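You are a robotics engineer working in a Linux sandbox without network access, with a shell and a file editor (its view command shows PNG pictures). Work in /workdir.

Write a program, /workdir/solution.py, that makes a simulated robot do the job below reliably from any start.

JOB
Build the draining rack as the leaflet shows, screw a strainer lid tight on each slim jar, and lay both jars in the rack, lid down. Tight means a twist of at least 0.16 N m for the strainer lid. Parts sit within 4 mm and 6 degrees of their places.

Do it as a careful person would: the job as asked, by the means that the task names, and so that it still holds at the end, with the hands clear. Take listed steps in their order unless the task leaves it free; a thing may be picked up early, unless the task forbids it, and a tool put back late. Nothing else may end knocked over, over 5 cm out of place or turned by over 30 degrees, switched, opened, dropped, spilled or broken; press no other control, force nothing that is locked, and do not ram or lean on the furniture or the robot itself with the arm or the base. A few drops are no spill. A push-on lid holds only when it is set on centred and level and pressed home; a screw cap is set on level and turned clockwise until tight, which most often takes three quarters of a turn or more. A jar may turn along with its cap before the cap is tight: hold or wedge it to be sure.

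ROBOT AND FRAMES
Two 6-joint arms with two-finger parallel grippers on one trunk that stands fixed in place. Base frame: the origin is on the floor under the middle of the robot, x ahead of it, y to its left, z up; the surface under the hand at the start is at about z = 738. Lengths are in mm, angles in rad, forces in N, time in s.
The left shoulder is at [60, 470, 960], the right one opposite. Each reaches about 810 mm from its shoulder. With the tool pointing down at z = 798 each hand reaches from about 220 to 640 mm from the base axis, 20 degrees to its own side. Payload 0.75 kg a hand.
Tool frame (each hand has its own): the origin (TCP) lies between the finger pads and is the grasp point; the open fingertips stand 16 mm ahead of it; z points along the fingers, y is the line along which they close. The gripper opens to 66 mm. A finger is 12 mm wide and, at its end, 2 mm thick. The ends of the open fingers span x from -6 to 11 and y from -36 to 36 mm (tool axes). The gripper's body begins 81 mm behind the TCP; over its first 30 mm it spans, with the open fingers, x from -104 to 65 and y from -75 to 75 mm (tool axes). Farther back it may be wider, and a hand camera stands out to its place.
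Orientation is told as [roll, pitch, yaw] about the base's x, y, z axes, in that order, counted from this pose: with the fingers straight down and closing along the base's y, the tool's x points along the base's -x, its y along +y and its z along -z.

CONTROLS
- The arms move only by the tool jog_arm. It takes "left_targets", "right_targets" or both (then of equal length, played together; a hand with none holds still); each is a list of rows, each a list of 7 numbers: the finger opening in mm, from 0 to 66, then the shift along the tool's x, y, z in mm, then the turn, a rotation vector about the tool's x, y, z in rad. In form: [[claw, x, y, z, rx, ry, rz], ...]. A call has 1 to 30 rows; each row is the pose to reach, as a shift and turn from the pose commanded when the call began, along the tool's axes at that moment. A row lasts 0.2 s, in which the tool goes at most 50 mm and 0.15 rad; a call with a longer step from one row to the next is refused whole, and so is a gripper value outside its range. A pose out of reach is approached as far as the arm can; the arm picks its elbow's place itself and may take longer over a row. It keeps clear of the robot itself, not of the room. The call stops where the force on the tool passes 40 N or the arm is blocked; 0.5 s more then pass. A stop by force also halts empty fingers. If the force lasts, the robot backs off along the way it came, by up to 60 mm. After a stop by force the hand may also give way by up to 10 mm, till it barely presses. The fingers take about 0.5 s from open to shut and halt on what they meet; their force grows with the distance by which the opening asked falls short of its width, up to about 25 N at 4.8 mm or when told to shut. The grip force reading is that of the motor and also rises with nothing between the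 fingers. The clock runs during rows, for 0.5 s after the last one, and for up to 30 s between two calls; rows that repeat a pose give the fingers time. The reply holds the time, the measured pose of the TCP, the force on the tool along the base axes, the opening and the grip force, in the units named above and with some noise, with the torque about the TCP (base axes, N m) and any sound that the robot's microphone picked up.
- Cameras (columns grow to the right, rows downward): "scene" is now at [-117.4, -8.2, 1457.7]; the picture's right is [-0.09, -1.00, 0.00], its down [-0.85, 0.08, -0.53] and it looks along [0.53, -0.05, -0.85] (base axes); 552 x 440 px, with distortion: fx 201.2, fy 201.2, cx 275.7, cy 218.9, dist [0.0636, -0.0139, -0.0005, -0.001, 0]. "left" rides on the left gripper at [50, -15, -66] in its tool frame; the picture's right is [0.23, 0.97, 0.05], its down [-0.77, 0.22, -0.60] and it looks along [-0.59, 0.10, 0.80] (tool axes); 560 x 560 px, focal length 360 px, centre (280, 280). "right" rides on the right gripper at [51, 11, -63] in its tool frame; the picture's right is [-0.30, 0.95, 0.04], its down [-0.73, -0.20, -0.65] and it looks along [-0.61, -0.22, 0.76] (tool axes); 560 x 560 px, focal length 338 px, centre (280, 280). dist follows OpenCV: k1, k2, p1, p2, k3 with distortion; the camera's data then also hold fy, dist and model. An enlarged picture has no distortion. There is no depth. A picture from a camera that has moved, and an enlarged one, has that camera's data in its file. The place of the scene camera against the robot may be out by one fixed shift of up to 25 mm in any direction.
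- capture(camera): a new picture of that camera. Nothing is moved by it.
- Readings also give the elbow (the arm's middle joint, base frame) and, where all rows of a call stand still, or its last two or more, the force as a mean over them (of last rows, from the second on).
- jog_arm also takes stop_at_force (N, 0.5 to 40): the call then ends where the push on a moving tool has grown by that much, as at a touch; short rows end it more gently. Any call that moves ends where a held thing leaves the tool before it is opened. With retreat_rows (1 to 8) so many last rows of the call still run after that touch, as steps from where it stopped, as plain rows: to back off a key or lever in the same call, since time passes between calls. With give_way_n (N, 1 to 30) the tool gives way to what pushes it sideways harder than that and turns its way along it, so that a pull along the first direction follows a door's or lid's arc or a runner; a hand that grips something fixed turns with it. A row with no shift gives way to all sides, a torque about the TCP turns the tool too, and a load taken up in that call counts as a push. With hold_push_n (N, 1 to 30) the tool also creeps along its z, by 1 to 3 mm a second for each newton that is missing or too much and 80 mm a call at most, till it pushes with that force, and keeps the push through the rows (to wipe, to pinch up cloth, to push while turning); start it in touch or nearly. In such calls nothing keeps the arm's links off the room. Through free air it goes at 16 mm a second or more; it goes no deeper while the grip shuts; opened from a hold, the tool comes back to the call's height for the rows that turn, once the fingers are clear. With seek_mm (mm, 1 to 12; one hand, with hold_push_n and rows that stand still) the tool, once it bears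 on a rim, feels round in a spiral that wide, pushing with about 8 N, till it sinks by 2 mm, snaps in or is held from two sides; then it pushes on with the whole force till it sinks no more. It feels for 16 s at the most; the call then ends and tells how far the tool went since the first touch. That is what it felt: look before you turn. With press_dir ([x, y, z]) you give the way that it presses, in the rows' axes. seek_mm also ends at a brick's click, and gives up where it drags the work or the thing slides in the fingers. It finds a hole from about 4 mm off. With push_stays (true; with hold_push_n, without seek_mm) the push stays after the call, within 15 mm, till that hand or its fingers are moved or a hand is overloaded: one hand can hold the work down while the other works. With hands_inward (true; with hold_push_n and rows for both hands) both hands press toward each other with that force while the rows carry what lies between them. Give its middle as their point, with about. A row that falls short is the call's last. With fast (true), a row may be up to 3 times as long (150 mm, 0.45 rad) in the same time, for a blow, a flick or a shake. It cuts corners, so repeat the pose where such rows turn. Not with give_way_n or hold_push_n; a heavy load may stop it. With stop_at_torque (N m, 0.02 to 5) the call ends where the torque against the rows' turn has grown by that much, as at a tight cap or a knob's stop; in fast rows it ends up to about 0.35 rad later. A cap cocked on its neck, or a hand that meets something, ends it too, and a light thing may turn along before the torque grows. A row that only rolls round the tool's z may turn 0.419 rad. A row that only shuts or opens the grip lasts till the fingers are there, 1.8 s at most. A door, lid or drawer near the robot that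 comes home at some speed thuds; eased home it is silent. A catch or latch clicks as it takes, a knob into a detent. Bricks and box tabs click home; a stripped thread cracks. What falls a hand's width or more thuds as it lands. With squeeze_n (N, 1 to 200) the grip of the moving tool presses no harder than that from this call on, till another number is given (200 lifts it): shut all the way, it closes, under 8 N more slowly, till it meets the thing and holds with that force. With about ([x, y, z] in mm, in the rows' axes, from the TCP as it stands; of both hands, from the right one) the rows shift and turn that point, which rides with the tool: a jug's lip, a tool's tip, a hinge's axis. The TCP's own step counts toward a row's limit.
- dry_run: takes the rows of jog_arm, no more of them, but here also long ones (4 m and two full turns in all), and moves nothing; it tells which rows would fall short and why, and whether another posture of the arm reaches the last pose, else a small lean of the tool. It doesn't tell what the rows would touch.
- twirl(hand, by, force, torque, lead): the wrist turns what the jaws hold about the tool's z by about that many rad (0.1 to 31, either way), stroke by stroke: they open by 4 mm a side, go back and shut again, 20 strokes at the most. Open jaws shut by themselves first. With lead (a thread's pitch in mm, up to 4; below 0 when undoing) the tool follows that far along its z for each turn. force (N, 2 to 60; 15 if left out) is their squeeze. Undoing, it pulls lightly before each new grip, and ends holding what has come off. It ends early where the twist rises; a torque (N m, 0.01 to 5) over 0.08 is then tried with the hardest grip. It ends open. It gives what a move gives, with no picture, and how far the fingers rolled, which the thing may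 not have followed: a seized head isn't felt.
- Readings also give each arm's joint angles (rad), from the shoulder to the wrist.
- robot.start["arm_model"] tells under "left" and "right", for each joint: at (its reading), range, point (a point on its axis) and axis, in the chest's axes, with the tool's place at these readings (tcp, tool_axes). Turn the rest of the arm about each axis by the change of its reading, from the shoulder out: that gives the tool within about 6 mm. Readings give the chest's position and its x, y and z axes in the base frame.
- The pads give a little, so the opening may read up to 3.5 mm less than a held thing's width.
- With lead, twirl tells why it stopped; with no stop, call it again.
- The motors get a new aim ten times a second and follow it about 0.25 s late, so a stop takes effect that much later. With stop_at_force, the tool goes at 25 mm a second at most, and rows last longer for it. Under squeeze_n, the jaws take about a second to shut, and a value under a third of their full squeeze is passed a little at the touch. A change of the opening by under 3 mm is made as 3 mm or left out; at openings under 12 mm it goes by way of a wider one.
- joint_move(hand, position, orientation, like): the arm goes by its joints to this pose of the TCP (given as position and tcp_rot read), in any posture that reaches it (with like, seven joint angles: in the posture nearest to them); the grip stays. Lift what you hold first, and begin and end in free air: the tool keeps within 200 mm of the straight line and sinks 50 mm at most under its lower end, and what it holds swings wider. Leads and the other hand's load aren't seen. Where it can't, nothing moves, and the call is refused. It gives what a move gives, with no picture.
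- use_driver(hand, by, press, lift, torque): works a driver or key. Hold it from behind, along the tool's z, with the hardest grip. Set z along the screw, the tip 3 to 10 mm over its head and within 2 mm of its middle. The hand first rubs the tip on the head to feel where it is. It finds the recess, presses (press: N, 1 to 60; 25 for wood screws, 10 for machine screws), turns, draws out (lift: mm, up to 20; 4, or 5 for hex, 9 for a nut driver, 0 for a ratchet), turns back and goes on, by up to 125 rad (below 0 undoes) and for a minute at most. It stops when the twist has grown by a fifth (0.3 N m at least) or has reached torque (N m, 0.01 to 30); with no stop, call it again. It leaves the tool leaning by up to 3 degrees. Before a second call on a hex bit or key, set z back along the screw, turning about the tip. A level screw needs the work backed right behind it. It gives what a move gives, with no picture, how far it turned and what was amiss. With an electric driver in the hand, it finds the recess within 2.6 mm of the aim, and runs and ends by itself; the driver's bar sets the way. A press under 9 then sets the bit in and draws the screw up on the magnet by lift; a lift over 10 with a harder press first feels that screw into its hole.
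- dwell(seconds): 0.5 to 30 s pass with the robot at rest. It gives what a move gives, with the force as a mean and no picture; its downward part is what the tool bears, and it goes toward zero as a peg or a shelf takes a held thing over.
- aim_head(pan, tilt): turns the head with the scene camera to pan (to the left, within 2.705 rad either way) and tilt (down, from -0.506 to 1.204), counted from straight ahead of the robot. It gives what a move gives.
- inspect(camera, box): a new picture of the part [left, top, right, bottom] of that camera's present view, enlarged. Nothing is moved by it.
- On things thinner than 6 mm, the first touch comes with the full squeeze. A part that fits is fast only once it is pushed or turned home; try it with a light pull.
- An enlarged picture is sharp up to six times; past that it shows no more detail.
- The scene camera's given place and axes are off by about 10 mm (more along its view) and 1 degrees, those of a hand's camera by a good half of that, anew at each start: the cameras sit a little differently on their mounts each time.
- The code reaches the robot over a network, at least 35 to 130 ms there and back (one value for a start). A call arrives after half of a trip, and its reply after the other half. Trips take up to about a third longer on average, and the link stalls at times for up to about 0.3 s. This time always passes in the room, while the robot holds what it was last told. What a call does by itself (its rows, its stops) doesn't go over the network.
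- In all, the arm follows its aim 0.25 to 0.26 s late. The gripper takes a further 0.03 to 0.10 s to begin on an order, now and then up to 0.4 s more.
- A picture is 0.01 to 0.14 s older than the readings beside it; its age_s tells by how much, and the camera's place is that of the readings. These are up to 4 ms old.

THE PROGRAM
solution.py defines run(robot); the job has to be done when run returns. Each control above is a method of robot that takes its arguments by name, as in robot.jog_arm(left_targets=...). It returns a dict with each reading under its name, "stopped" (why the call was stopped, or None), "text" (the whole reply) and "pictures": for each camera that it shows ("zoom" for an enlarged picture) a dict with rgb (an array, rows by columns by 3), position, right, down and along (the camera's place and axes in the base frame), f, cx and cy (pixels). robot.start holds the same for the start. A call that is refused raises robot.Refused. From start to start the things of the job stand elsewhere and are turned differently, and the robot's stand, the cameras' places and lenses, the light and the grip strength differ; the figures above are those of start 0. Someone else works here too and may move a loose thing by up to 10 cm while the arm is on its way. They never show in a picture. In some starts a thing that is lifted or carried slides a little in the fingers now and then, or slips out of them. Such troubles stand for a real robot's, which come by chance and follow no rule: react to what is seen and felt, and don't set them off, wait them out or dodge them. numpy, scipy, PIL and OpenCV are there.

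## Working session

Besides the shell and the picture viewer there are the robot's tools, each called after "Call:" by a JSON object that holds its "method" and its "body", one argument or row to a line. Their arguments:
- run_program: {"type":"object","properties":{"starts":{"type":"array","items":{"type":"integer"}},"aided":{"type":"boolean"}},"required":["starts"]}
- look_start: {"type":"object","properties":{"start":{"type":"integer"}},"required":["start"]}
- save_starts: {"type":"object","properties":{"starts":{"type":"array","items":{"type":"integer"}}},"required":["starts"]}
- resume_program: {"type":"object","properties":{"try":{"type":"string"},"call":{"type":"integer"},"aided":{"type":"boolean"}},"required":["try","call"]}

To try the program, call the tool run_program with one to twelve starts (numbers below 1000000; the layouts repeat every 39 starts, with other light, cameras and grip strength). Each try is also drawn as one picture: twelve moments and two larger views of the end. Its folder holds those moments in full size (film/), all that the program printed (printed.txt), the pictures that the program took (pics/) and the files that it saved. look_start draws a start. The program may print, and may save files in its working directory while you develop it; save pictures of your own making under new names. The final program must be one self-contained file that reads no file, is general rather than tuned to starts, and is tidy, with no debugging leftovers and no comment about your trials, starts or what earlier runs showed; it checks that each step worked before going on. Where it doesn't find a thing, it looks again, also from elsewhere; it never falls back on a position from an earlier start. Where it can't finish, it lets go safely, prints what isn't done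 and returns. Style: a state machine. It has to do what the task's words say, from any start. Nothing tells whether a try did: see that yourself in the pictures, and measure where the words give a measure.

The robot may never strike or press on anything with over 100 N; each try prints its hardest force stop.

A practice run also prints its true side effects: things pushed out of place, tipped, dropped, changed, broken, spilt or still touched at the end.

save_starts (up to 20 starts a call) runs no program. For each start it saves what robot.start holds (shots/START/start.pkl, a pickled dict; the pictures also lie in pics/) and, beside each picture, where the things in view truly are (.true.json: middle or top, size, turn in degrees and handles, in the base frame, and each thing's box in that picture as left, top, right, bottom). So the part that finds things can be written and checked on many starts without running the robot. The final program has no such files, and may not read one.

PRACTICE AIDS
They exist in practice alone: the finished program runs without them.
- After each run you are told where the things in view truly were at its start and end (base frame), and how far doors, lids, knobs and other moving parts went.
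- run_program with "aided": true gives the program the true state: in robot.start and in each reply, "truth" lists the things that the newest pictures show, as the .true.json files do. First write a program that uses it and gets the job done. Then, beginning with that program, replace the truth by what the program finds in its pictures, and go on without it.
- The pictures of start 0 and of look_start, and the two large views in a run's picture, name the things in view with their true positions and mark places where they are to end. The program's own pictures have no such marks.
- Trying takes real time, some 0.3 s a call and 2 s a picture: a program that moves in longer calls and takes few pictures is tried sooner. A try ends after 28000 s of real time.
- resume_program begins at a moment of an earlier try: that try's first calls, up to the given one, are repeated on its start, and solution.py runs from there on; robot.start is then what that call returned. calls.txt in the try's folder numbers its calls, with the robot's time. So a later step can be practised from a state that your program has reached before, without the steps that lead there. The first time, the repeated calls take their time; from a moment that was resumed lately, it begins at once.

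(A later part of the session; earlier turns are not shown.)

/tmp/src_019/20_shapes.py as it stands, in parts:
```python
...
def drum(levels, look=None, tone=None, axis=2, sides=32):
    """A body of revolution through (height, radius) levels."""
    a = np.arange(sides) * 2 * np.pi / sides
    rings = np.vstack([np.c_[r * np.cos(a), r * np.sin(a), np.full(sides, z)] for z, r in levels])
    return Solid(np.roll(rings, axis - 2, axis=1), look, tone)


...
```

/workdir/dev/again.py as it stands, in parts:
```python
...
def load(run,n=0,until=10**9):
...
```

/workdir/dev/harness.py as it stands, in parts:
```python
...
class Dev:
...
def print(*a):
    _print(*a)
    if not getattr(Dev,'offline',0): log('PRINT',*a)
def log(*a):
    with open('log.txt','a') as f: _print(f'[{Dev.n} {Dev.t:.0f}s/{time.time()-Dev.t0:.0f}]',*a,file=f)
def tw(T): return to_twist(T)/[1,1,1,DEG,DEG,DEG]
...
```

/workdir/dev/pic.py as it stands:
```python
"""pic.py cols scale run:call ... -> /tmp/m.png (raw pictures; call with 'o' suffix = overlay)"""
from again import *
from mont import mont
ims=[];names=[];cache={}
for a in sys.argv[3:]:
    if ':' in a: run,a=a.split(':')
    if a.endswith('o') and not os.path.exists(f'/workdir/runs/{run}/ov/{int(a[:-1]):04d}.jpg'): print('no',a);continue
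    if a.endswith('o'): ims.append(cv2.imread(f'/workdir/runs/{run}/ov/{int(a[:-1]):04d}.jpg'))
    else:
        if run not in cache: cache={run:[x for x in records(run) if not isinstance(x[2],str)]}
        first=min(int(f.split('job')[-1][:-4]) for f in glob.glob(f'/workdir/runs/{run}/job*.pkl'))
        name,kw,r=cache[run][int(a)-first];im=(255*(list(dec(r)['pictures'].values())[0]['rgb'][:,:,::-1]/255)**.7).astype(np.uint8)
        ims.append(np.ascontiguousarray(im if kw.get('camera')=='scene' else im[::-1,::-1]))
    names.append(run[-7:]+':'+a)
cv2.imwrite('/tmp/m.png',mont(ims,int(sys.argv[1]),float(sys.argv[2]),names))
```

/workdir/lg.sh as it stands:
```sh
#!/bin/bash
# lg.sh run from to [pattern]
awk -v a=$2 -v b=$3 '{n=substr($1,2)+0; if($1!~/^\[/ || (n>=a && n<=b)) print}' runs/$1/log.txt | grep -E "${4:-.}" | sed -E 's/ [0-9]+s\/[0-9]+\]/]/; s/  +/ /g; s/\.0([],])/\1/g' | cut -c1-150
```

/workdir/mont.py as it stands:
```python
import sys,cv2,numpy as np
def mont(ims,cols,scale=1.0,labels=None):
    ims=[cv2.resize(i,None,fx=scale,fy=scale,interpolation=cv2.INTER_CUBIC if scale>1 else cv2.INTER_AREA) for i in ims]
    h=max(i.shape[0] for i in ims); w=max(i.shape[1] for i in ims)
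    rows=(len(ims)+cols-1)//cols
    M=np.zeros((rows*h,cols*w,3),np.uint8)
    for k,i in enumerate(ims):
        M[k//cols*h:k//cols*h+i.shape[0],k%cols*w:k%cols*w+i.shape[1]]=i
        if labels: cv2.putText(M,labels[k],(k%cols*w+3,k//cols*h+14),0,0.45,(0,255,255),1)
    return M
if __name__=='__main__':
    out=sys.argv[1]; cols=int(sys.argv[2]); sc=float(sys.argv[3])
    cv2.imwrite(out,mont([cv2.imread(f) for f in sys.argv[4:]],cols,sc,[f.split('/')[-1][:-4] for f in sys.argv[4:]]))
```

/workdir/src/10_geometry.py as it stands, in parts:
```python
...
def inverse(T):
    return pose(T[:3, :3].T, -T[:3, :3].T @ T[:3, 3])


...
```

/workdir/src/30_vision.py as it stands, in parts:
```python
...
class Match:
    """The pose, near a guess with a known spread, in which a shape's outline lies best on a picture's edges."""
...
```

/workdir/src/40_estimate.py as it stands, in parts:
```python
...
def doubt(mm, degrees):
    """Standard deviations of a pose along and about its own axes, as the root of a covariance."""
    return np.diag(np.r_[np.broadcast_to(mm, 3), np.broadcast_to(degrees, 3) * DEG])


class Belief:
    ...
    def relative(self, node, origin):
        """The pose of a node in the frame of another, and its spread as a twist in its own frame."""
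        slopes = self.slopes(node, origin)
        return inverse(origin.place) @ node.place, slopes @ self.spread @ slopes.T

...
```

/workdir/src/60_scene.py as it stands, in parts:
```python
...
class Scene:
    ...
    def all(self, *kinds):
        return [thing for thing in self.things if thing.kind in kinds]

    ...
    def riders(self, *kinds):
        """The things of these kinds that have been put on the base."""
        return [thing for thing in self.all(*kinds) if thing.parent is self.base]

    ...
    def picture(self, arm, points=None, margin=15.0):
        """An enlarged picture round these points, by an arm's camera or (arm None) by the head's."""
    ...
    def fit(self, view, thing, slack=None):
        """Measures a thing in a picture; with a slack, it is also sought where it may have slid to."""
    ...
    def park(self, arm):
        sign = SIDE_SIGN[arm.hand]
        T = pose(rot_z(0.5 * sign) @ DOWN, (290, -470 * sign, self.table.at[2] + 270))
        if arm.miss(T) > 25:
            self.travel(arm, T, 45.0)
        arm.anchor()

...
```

```bash
cd /workdir && ./lg.sh 020_start5 611 630 'match.*jar|carried';  ./lg.sh 020_start7 749 755 'match'; ./py dev/pic.py 4 0.7 020_start5:616o 617o 618o 620o 020_start7:689o 690o 691o 752o && echo ok
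```

```text
[616] match right closed jar n=176 q=0.65 s=1.6 [ 0.17 -0.91 1.16 0.42 3.06 0.55]
[616] match right closed jar n=176 q=0.66 s=1.3 [-0.29 -0.69 1.12 0.56 3.33 0.56]
[617] carried lid [453, -76, 846] -> [327, -15, 843] -71.0 134
[617] carried jar [452, -76, 796] -> [291, -15, 878] -120.0 134
[617] match scene closed jar n=125 q=0.43 s=2.5 [-1.44 -0.17 -0.31 0.02 0.93 1.21]
[617] match scene closed jar n=133 q=0.57 s=3.1 [-1.48 8.24 0.86 3.42 -2.09 -0.33]
[618] match left closed jar n=136 q=0.15 s=3.9 [ 0.58 0.18 0.51 -0.41 -1.74 0.08]
[618] match left closed jar n=127 q=0.73 s=3.4 [-0.43 7.52 -1.63 2.7 -2.94 -0.27]
[620] match right closed jar n=158 q=0.60 s=3.4 [-2.93 -5.58 -0.03 -2.84 1.22 0.27]
[620] match right closed jar n=155 q=0.63 s=1.5 [ 2.22 -10.41 2.35 -6.88 -0.85 -0.05]
[621] carried lid [327, -15, 843] -> [327, -14, 824] -72.0 131
[621] carried jar [291, -15, 878] -> [289, -15, 857] -118.0 131
[621] match scene closed jar n=143 q=0.39 s=2.8 [ 2.26 -1.29 0.21 -0.72 -1.14 0.01]
[621] match scene closed jar n=138 q=0.51 s=1.3 [ 4.99 8.39 -2.36 3.76 -2.2 -0.27]
[622] match left closed jar n=136 q=0.69 s=1.8 [ 0.34 0.5 0.22 0.04 0.09 -0.09]
[622] match left closed jar n=131 q=0.76 s=0.5 [ 0.89 5.04 -0.48 2.39 -0.19 -0.06]
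[624] match right closed jar n=161 q=0.57 s=1.6 [-0.13 -0.35 0.85 -0.14 0.56 0.15]
[624] match right closed jar n=160 q=0.59 s=2.0 [-1.23 0.25 1.69 1.13 2.65 0.2 ]
[625] carried jar [289, -15, 857] -> [292, -14, 850] -120.0 134
[625] carried lid [327, -14, 824] -> [328, -14, 816] -72.0 134
[625] match scene closed jar n=134 q=0.38 s=1.9 [ 0.79 -0.05 0.09 -0.26 -0.73 -0.07]
[625] match scene closed jar n=131 q=0.59 s=0.7 [ 1.26 7.33 -0.13 3.56 -0.94 0.05]
[626] match left closed jar n=140 q=0.67 s=1.0 [-0.26 0.03 -0.17 -0. -0.1 0.12]
[626] match left closed jar n=135 q=0.73 s=0.8 [ 2.95 4.23 -0.8 2.17 -1.88 -0.05]
[628] match right closed jar n=158 q=0.52 s=1.0 [-0.08 -0.33 0.43 -0.06 0.04 0.03]
[628] match right closed jar n=151 q=0.57 s=1.6 [ 3.83 -1.96 1.97 -0.81 -1.23 0.04]
[629] carried jar [292, -14, 850] -> [292, -14, 843] -119.0 134
[629] carried lid [328, -14, 816] -> [328, -14, 808] -71.0 134
[629] match scene closed jar n=133 q=0.46 s=2.9 [ 1.22 -0.42 -0.11 -0.58 -1.04 -0.04]
[629] match scene closed jar n=129 q=0.65 s=0.7 [ 1.5 7.31 0.79 3.42 -0.98 -0.16]
[630] match left closed jar n=139 q=0.44 s=1.3 [ 0.09 0.46 -2.78 0.22 -0.04 -0.08]
[630] match left closed jar n=141 q=0.76 s=0.8 [ 2.23 -1.59 -1.44 -0.47 -1.22 0.1 ]
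[749] match scene base n=88 q=0.80 s=0.1 [-0.04 0.04 0.01 0. -0. 0.03]
[749] match scene rail n=58 q=0.60 s=2.6 [1.78 0.16 0.15 0. 0.03 0.02]
[749] match scene rail n=137 q=0.70 s=1.0 [ 0.6 -0.23 -0.6 0.04 0.1 0.03]
[749] match scene rail n=60 q=0.72 s=3.1 [ 2.06 -0.16 -0.19 -0.15 0.02 -0.12]
[749] match scene side n=44 q=0.77 s=1.6 [-0.65 -0.59 0.57 -0.05 -0.09 -0.22]
[749] match scene side n=60 q=0.71 s=1.5 [-0.45 0.15 -0.11 -0.02 0.9 0.01]
[749] match scene closed jar n=101 q=0.57 s=0.4 [ 0.14 -0.03 -0.05 0.06 0.01 -0.27]
[749] match scene closed jar n=98 q=0.62 s=1.0 [ 0.42 -0.07 0.05 0.14 -0.05 -0.18]
[752] match scene base n=218 q=0.86 s=0.3 [ 0.02 -0.01 0. 0. -0. -0. ]
[752] match scene closed jar n=150 q=0.68 s=1.2 [ 0.05 0.13 0.03 0.02 -0.05 -0.07]
[752] match scene closed jar n=150 q=0.71 s=0.4 [ 0.28 0.51 0.47 0.04 -0.38 0.14]
[752] match scene rail n=77 q=0.37 s=1.1 [ 0.11 -0.03 -0.02 0.02 -0.01 0.04]
[752] match scene rail n=86 q=0.68 s=0.9 [ 2.61 1.55 5.37 0. 2.1 -0.63]
[752] match scene rail n=203 q=0.72 s=2.7 [ 0.32 0.16 -0.14 -0.08 0.06 -0.05]
[752] match scene rail n=209 q=0.77 s=0.2 [ 0.58 -0.37 -1.06 0.04 0.28 -0.14]
[752] match scene rail n=92 q=0.21 s=0.2 [ 0.01 -0.02 0.01 -0.08 -0.01 -0.01]
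[752] match scene rail n=86 q=0.68 s=0.5 [ 2.23 0.47 -0.55 -0. -0.11 0.91]
[752] match scene side n=65 q=0.66 s=1.4 [-0.12 0.04 0.03 0.02 -0.01 0.04]
[752] match scene side n=64 q=0.77 s=0.5 [-0.84 -1.19 -1.51 0.18 -0.02 0.22]
[752] match scene side n=79 q=0.64 s=1.6 [-0.03 -0.01 -0.05 -0.01 0.15 -0.06]
[752] match scene side n=66 q=0.83 s=0.5 [-0.83 -0.48 -0.8 0.26 1.03 -0.23]
[752] match scene closed jar n=147 q=0.78 s=1.6 [ 0.15 -0.14 0. 0.03 -0.02 -0.15]
[755] match scene base n=91 q=0.82 s=0.3 [-0.15 -0.07 0.01 0. -0. -0. ]
[755] match scene rail n=60 q=0.68 s=0.7 [-0.17 -0.03 -1.34 -0.02 0.21 -0.09]
[755] match scene rail n=130 q=0.74 s=0.6 [ 0.27 -0.25 -0.24 0.06 -0.03 0.16]
[755] match scene rail n=58 q=0.73 s=1.3 [-0.03 -0.7 0.71 -0.16 -0.06 -0.95]
[755] match scene side n=42 q=0.75 s=0.8 [-0.32 -0.34 0.24 0.02 -0.16 -0.06]
[755] match scene side n=56 q=0.75 s=0.6 [ 0.29 0.11 0.19 0.01 -0.14 0.17]
[755] match scene closed jar n=101 q=0.66 s=1.2 [ 0.09 -0.02 0.02 -0.17 -0.12 -0.12]
[755] match scene closed jar n=98 q=0.76 s=0.7 [ 0.17 0.06 0.08 0.1 -0.05 -0.24]
ok
```

View /tmp/m.png

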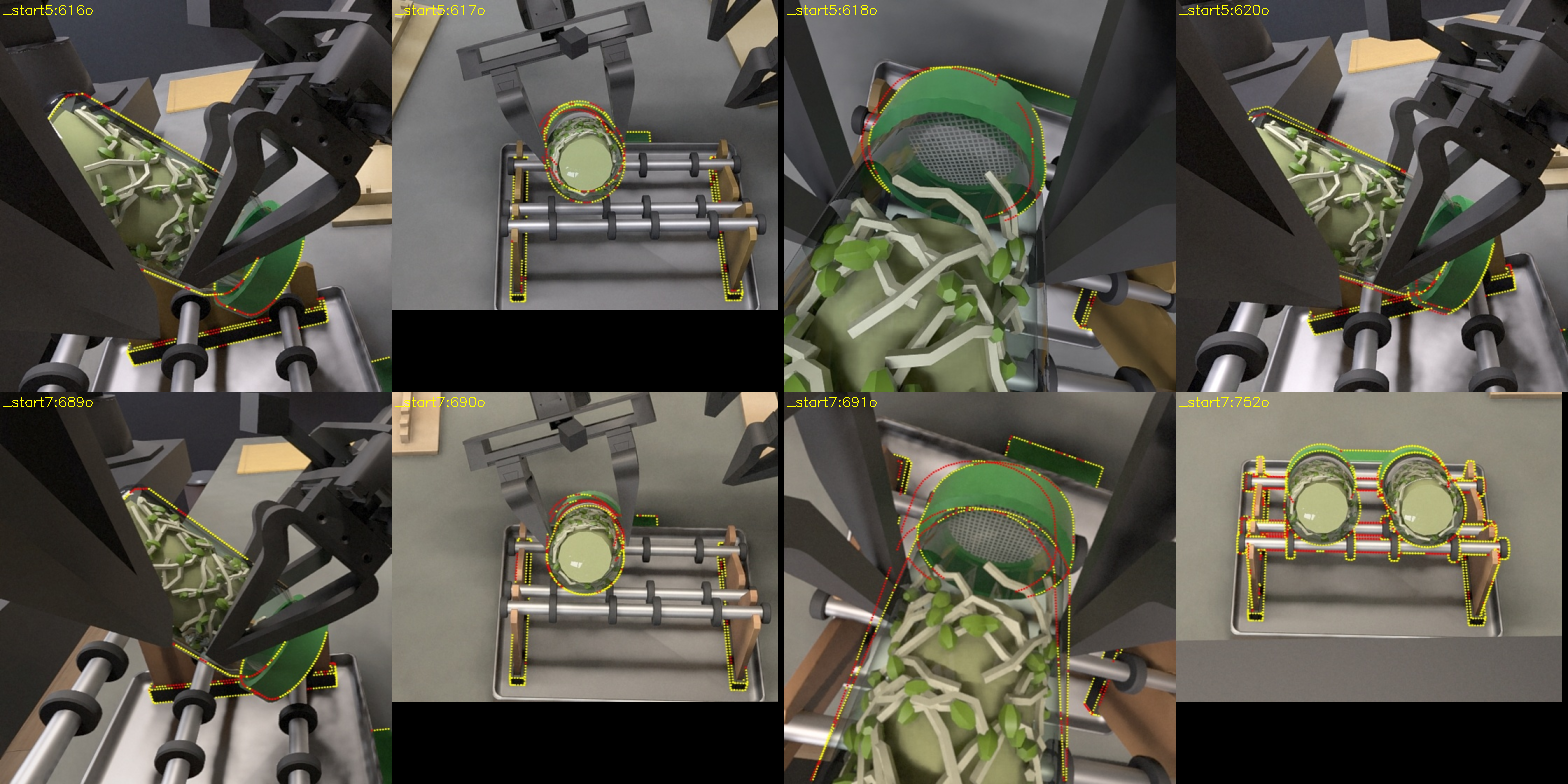

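```bash
cd /workdir && ./lg.sh 020_start6 225 720 'STATE (lay|fin|take|stand|put)|PRINT|MOVED|SLID|SHIFTED|REFUTED|LOST|RAIL_|BAY_|TEXT' | cut -c1-130 | head -64; ./py dev/pic.py 4 0.7 020_start9:650o 651o 652o 655o 656o 657o 678o 679o && echo ok
```

```text
[230] RAIL_OFFSETS [ 1.26 -2.2 33.93 1.25 -0.57 34.31] in base [ 1.2 -43. 79.96] [0.6, -0]
[235] RAIL_OFFSETS [-0.1 -0.88 21.52 -0.1 0.04 21.96] in base [ -0.07 -41.96 67.44] [0.7, -0.1]
[239] RAIL_OFFSETS [ 0.03 -0.89 14.78 0.02 0.53 14.41] in base [ 0.06 -41.67 60.17] [0.7, -0.1]
[243] RAIL_OFFSETS [-0.4 -0.54 0.57 -0.4 0.38 0.8 ] in base [ -0.21 -41.51 46.32] [0.7, 0]
[249] RAIL_OFFSETS [-0.67 0.01 0.75 -0.67 0.22 0.57] in base [ -0.56 -41.63 46.32] [0.7, 0]
[252] STATE take_rail
[268] STATE lay_rail
[274] RAIL_OFFSETS [-0.88 0.42 36.64 -0.89 1.19 36.68] in base [ -1.04 12.07 100.05] [0.5, -0]
[279] RAIL_OFFSETS [ 0.74 0.19 21.31 0.74 0.65 22.21] in base [ 0.54 11.56 85.09] [0.6, -0]
[285] RAIL_OFFSETS [-0.06 -0.16 15.34 -0.06 -0.66 15.85] in base [-0.27 10.69 78.91] [0.6, -0]
[289] RAIL_OFFSETS [-0.36 -0.86 0.69 -0.36 -0.84 0.38] in base [-0.6 10.51 63.83] [0.7, 0]
[295] RAIL_OFFSETS [-0.47 -0.55 0.13 -0.47 -0.3 0.17] in base [-0.57 10.9 63.49] [0.6, 0.2]
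[298] STATE take_rail
[312] STATE lay_rail
[318] RAIL_OFFSETS [ 0.32 0.41 31.03 0.32 1.15 32.62] in base [ 0.16 47.48 130.45] [0.5, 0.2]
[322] RAIL_OFFSETS [-0.52 0.22 20.38 -0.52 0.53 21.42] in base [ -0.65 47.12 119.44] [0.3, 0.1]
[326] RAIL_OFFSETS [-0.05 -0.2 14.82 -0.05 0.13 14.87] in base [ -0.25 46.66 113.31] [0.4, 0.1]
[330] RAIL_OFFSETS [-0.16 -0.74 0.02 -0.16 -0.26 0.55] in base [-0.9 46.1 98.8] [0.7, -0.1]
[336] RAIL_OFFSETS [-0.42 -0.72 0.23 -0.42 -0.62 0.63] in base [-0.71 45.84 98.98] [0.5, 0.3]
[339] STATE take_jar
[353] STATE stand_jar
[361] MOVED jar [473, -60, 802] -> [474, -58, 796] -173.0 0
[378] STATE take_lid
[446] STATE put_jar_aside
[454] MOVED lid [371, -229, 855] -> [372, -229, 846] 82.0 0
[454] MOVED jar [371, -230, 805] -> [372, -229, 796] -174.0 0
[456] STATE take_jar
[470] STATE stand_jar
[477] MOVED jar [465, -67, 798] -> [467, -65, 796] -20.0 0
[494] STATE take_lid
[563] STATE lay_jar
[574] BAY_OFFSETS [ -0.94 12.33 -11.56 -1.94 13.7 -11.58]
[578] BAY_OFFSETS [ 1.02 2.36 -2.31 1.43 2.62 -2.31]
[582] BAY_OFFSETS [0.62 1.57 0.58 0.73 1.87 0.58]
[586] MOVED side [305, -143, 800] -> [304, -141, 799] 88.0 3
[586] MOVED rail [262, -53, 840] -> [260, -50, 840] 178.0 90
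[586] MOVED jar [307, -13, 846] -> [306, -12, 842] 116.0 135
[586] MOVED side [309, 35, 799] -> [310, 39, 799] 88.0 4
[586] MOVED rail [297, -54, 805] -> [295, -49, 805] 178.0 90
[591] REFUTED rail scene
[591] LOST rail [295.25 -54.46 805.1 ]
[597] REFUTED rail scene
[597] STATE take_rail
[600] MOVED lid [343, -15, 808] -> [342, -14, 806] -75.0 137
[600] MOVED rail [295, -49, 805] -> [296, -53, 805] 178.0 90
[600] MOVED side [304, -141, 799] -> [304, -145, 799] 88.0 1
[600] MOVED side [310, 39, 799] -> [310, 35, 799] 88.0 1
[600] MOVED rail [260, -50, 840] -> [260, -57, 840] 178.0 90
[600] SHIFTED rail [ 0.5 -2.9 20. -0. 2. -1.3]
[601] SHIFTED rail [ 1. 10.5 18.5 0. -1.1 1.8]
[604] MOVED side [310, 35, 799] -> [311, 38, 799] 88.0 2
[604] MOVED side [304, -145, 799] -> [305, -141, 799] 88.0 3
[604] MOVED rail [296, -53, 805] -> [296, -48, 805] 178.0 90
[604] MOVED rail [260, -57, 840] -> [261, -50, 840] 178.0 90
[604] MOVED lid [342, -14, 806] -> [342, -7, 806] -73.0 138
[604] MOVED jar [306, -12, 842] -> [308, -6, 843] 119.0 138
[604] SHIFTED rail [ 5.6 -0. -1.3 0. -1.4 -0.2]
[608] MOVED side [311, 38, 799] -> [309, 39, 800] 88.0 3
[608] MOVED rail [349, -55, 788] -> [349, -52, 789] 1.0 89
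[608] MOVED lid [342, -7, 806] -> [341, -6, 812] -80.0 135
[608] MOVED rail [261, -50, 840] -> [260, -43, 840] -1.0 90
[608] MOVED jar [308, -6, 843] -> [307, 3, 847] 112.0 135
[615] MOVED side [309, 39, 800] -> [310, 36, 799] 88.0 0
[615] MOVED lid [341, -6, 812] -> [348, -9, 812] -75.0 148
ok
```

View /tmp/m.png

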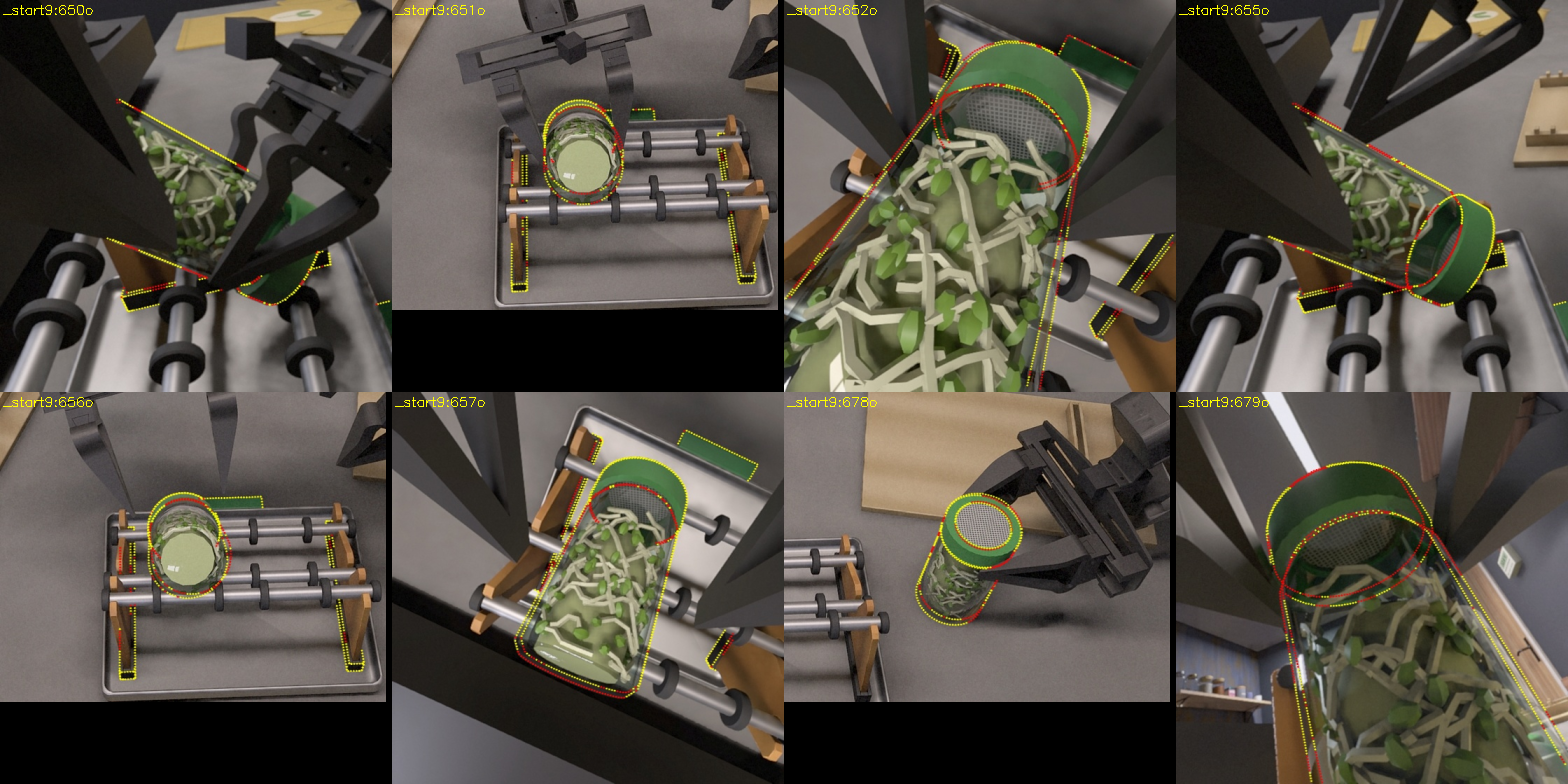

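```bash
cd /workdir && for s in 0 1 3 5 6 7 8 9 10 11; do grep -E "LID|STATE (set_lid|screw_lid|put_jar|lay_jar)" runs/020_start$s/log.txt | awk -v s=$s '/STATE set_lid/{n=0;m=1} /STATE screw/{m=2;print s,"set n=" n, last} /STATE (put_jar|lay_jar)/{if(m==2)print s,"   end     ",last;m=0} /LID/{n++;last=$0; sub(/.*LID/,"",last); gsub(/  +/," ",last)}'; done; cat > /tmp/t.py <<'EOF'
from again import *
import again as A
for run in ('020_start0','020_start8','020_start11'):
    n=[int(l.split()[0][1:]) for l in open(f'/workdir/runs/{run}/log.txt') if 'STATE finish' in l][0]
    job,state=load(run,n);sc=job.scene;Dev.quiet=True
    for arm in sc.arms: sc.park(arm)
    view=sc.picture(None,np.vstack([t.corners for t in [sc.base]+sc.riders('side','rail','closed jar')]))
    for jar in sc.all('closed jar'):
        sc.fit(view,jar);g,sp=sc.belief.relative(jar,sc.head)
        print(run,[(r,round((m:=Match(view,[drum([(3.8,r),(3.9,r)],'core')],g,doubt((2,2,.1),0)**2)).quality,2)) for r in (16,17,18,19,20,21)],tw(inverse(g)@Match(view,[drum([(3.8,18.5),(3.9,18.5)],'core')],g,doubt((2,2,.1),0)**2).T)[:2])
EOF
./py /tmp/t.py
```

```text
0 set n=3  [ 0.65 0.35 114.47] [-0.39 -0.32] M -0.01 -0.02 q6 -140 56.8
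0    end       [-1.27 0.03 96.54] [0.08 0.24] M 0.46 -0.46 q6 17 55.4
0 set n=3  [ -0.42 -0.42 112.9 ] [ 0.17 -0.14] M 0.01 0.1 q6 -140 56.3
0    end       [-0.74 0.44 96.69] [0.02 0.05] M 0.46 -0.41 q6 11 56.0
1 set n=3  [ 0.4 0.01 114.08] [-0.04 -0.04] M 0.01 -0.11 q6 -140 56.6
1    end       [-0.87 1.26 97.05] [0.06 0.12] M 0.53 -0.45 q6 19 56.2
1 set n=3  [ 1.71 -0.1 117.9 ] [-1.1 -0.53] M 0.01 0.07 q6 -139 55.8
1    end       [ 0.62 0.78 95.79] [-0.26 -0. ] M 0.29 -0.28 q6 12 55.0
3 set n=3  [ -0.01 1.12 113.12] [-0.6 -0.67] M -0.03 0.02 q6 -141 56.2
3    end       [ 0.04 0.66 97.17] [-0.04 0.3 ] M 0.69 -0.57 q6 20 56.0
5 set n=3  [ -0.11 -0.53 115.01] [ 0.54 -0.37] M -0.04 0.04 q6 -140 55.6
5    end       [-0.95 -1.05 95.55] [0.12 0.35] M 0.56 -0.36 q6 11 56.0
5 set n=3  [ -0.31 -0.91 113.44] [-0.16 -0.11] M 0.0 -0.04 q6 -140 56.3
5    end       [-0.34 0.12 96.43] [-0.18 0.16] M 0.36 -0.28 q6 12 56.0
6 set n=3  [ 0.45 0.67 116.87] [-0.49 -0.42] M 0.02 0.09 q6 -140 55.7
6    end       [-0.4 -0. 97.47] [0.03 0.19] M 0.42 -0.48 q6 11 56.3
6 set n=3  [ -0.4 0.31 112.83] [-0.08 -0.27] M 0.04 -0.05 q6 -140 55.4
6    end       [-0.29 -0.24 96.22] [0.07 0.22] M 0.48 -0.41 q6 14 56.3
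7 set n=3  [ 0.05 0.57 112.57] [ 0. -0.28] M -0.03 0.01 q6 -140 56.8
7    end       [-0.05 0.56 97.54] [-0.09 0.25] M 0.36 -0.27 q6 9 57.1
7 set n=5  [ 1.23 -0.44 110.93] [ 0.52 -0.13] M -0.01 0.04 q6 -140 56.4
7    end       [-1.15 -0.12 96.16] [0.08 0.27] M 0.36 -0.3 q6 12 56.4
8 set n=3  [ 0.96 -0.22 115.4 ] [-0.22 -0.01] M 0.0 -0.04 q6 -139 55.9
8    end       [-1.32 0.99 96.79] [-0.02 0.08] M 0.34 -0.27 q6 32 55.7
8 set n=3  [ 0.08 -0.66 113.86] [-0.02 -0.29] M -0.04 -0.06 q6 -140 56.8
8    end       [-1.29 0.15 96.88] [-0.01 0.3 ] M 0.36 -0.32 q6 14 56.8
9 set n=3  [ 1.57 1.27 113.81] [-0.24 -0.26] M 0.03 -0.08 q6 -140 55.9
9    end       [-0.84 -0.65 95.58] [0.01 0.15] M 0.36 -0.29 q6 14 56.6
9 set n=3  [ -0.54 -0.17 113.47] [-0.08 -0.05] M 0.0 0.09 q6 -140 57.0
9    end       [ 0.65 -2.02 94.08] [0.31 0.35] M 0.37 -0.31 q6 37 55.9
10 set n=3  [ -0.89 -0.18 112.53] [-0.16 -0.2 ] M 0.01 0.11 q6 -140 55.5
10    end       [ 0.12 0.58 96.9 ] [-0.19 0.04] M 0.58 -0.49 q6 16 56.4
10 set n=3  [ -0.79 0.13 111.93] [ 0.02 -0.07] M 0.01 -0.03 q6 -141 55.7
10    end       [-0.81 0.43 96.35] [0.07 0.12] M 0.32 -0.31 q6 27 56.8
11 set n=3  [ -0.27 -0.5 111.43] [0.01 0.03] M -0.03 0.0 q6 -140 56.6
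11    end       [-0.11 -0.24 95.45] [0.03 0.1 ] M 0.57 -0.43 q6 17 55.7
11 set n=3  [ -0.19 -0.5 114.38] [0.51 0.07] M -0.02 -0.11 q6 -140 56.6
11    end       [ 0.45 -1.18 96.88] [0.03 0.19] M 0.36 -0.34 q6 22 56.6
020_start0 [(16, 0.29), (17, 0.31), (18, 0.33), (19, 0.8), (20, 0.55), (21, 0.49)] [0.24 0.05]
020_start0 [(16, 0.3), (17, 0.33), (18, 0.39), (19, 0.68), (20, 0.52), (21, 0.52)] [-0.07 -0.26]
020_start8 [(16, 0.26), (17, 0.3), (18, 0.32), (19, 0.67), (20, 0.53), (21, 0.54)] [0.06 0.23]
020_start8 [(16, 0.25), (17, 0.29), (18, 0.28), (19, 0.88), (20, 0.41), (21, 0.52)] [0.27 0.33]
020_start11 [(16, 0.24), (17, 0.28), (18, 0.26), (19, 0.9), (20, 0.41), (21, 0.44)] [ 0.22 -0.14]
020_start11 [(16, 0.25), (17, 0.28), (18, 0.26), (19, 0.91), (20, 0.32), (21, 0.41)] [ 0.47 -0.03]
```

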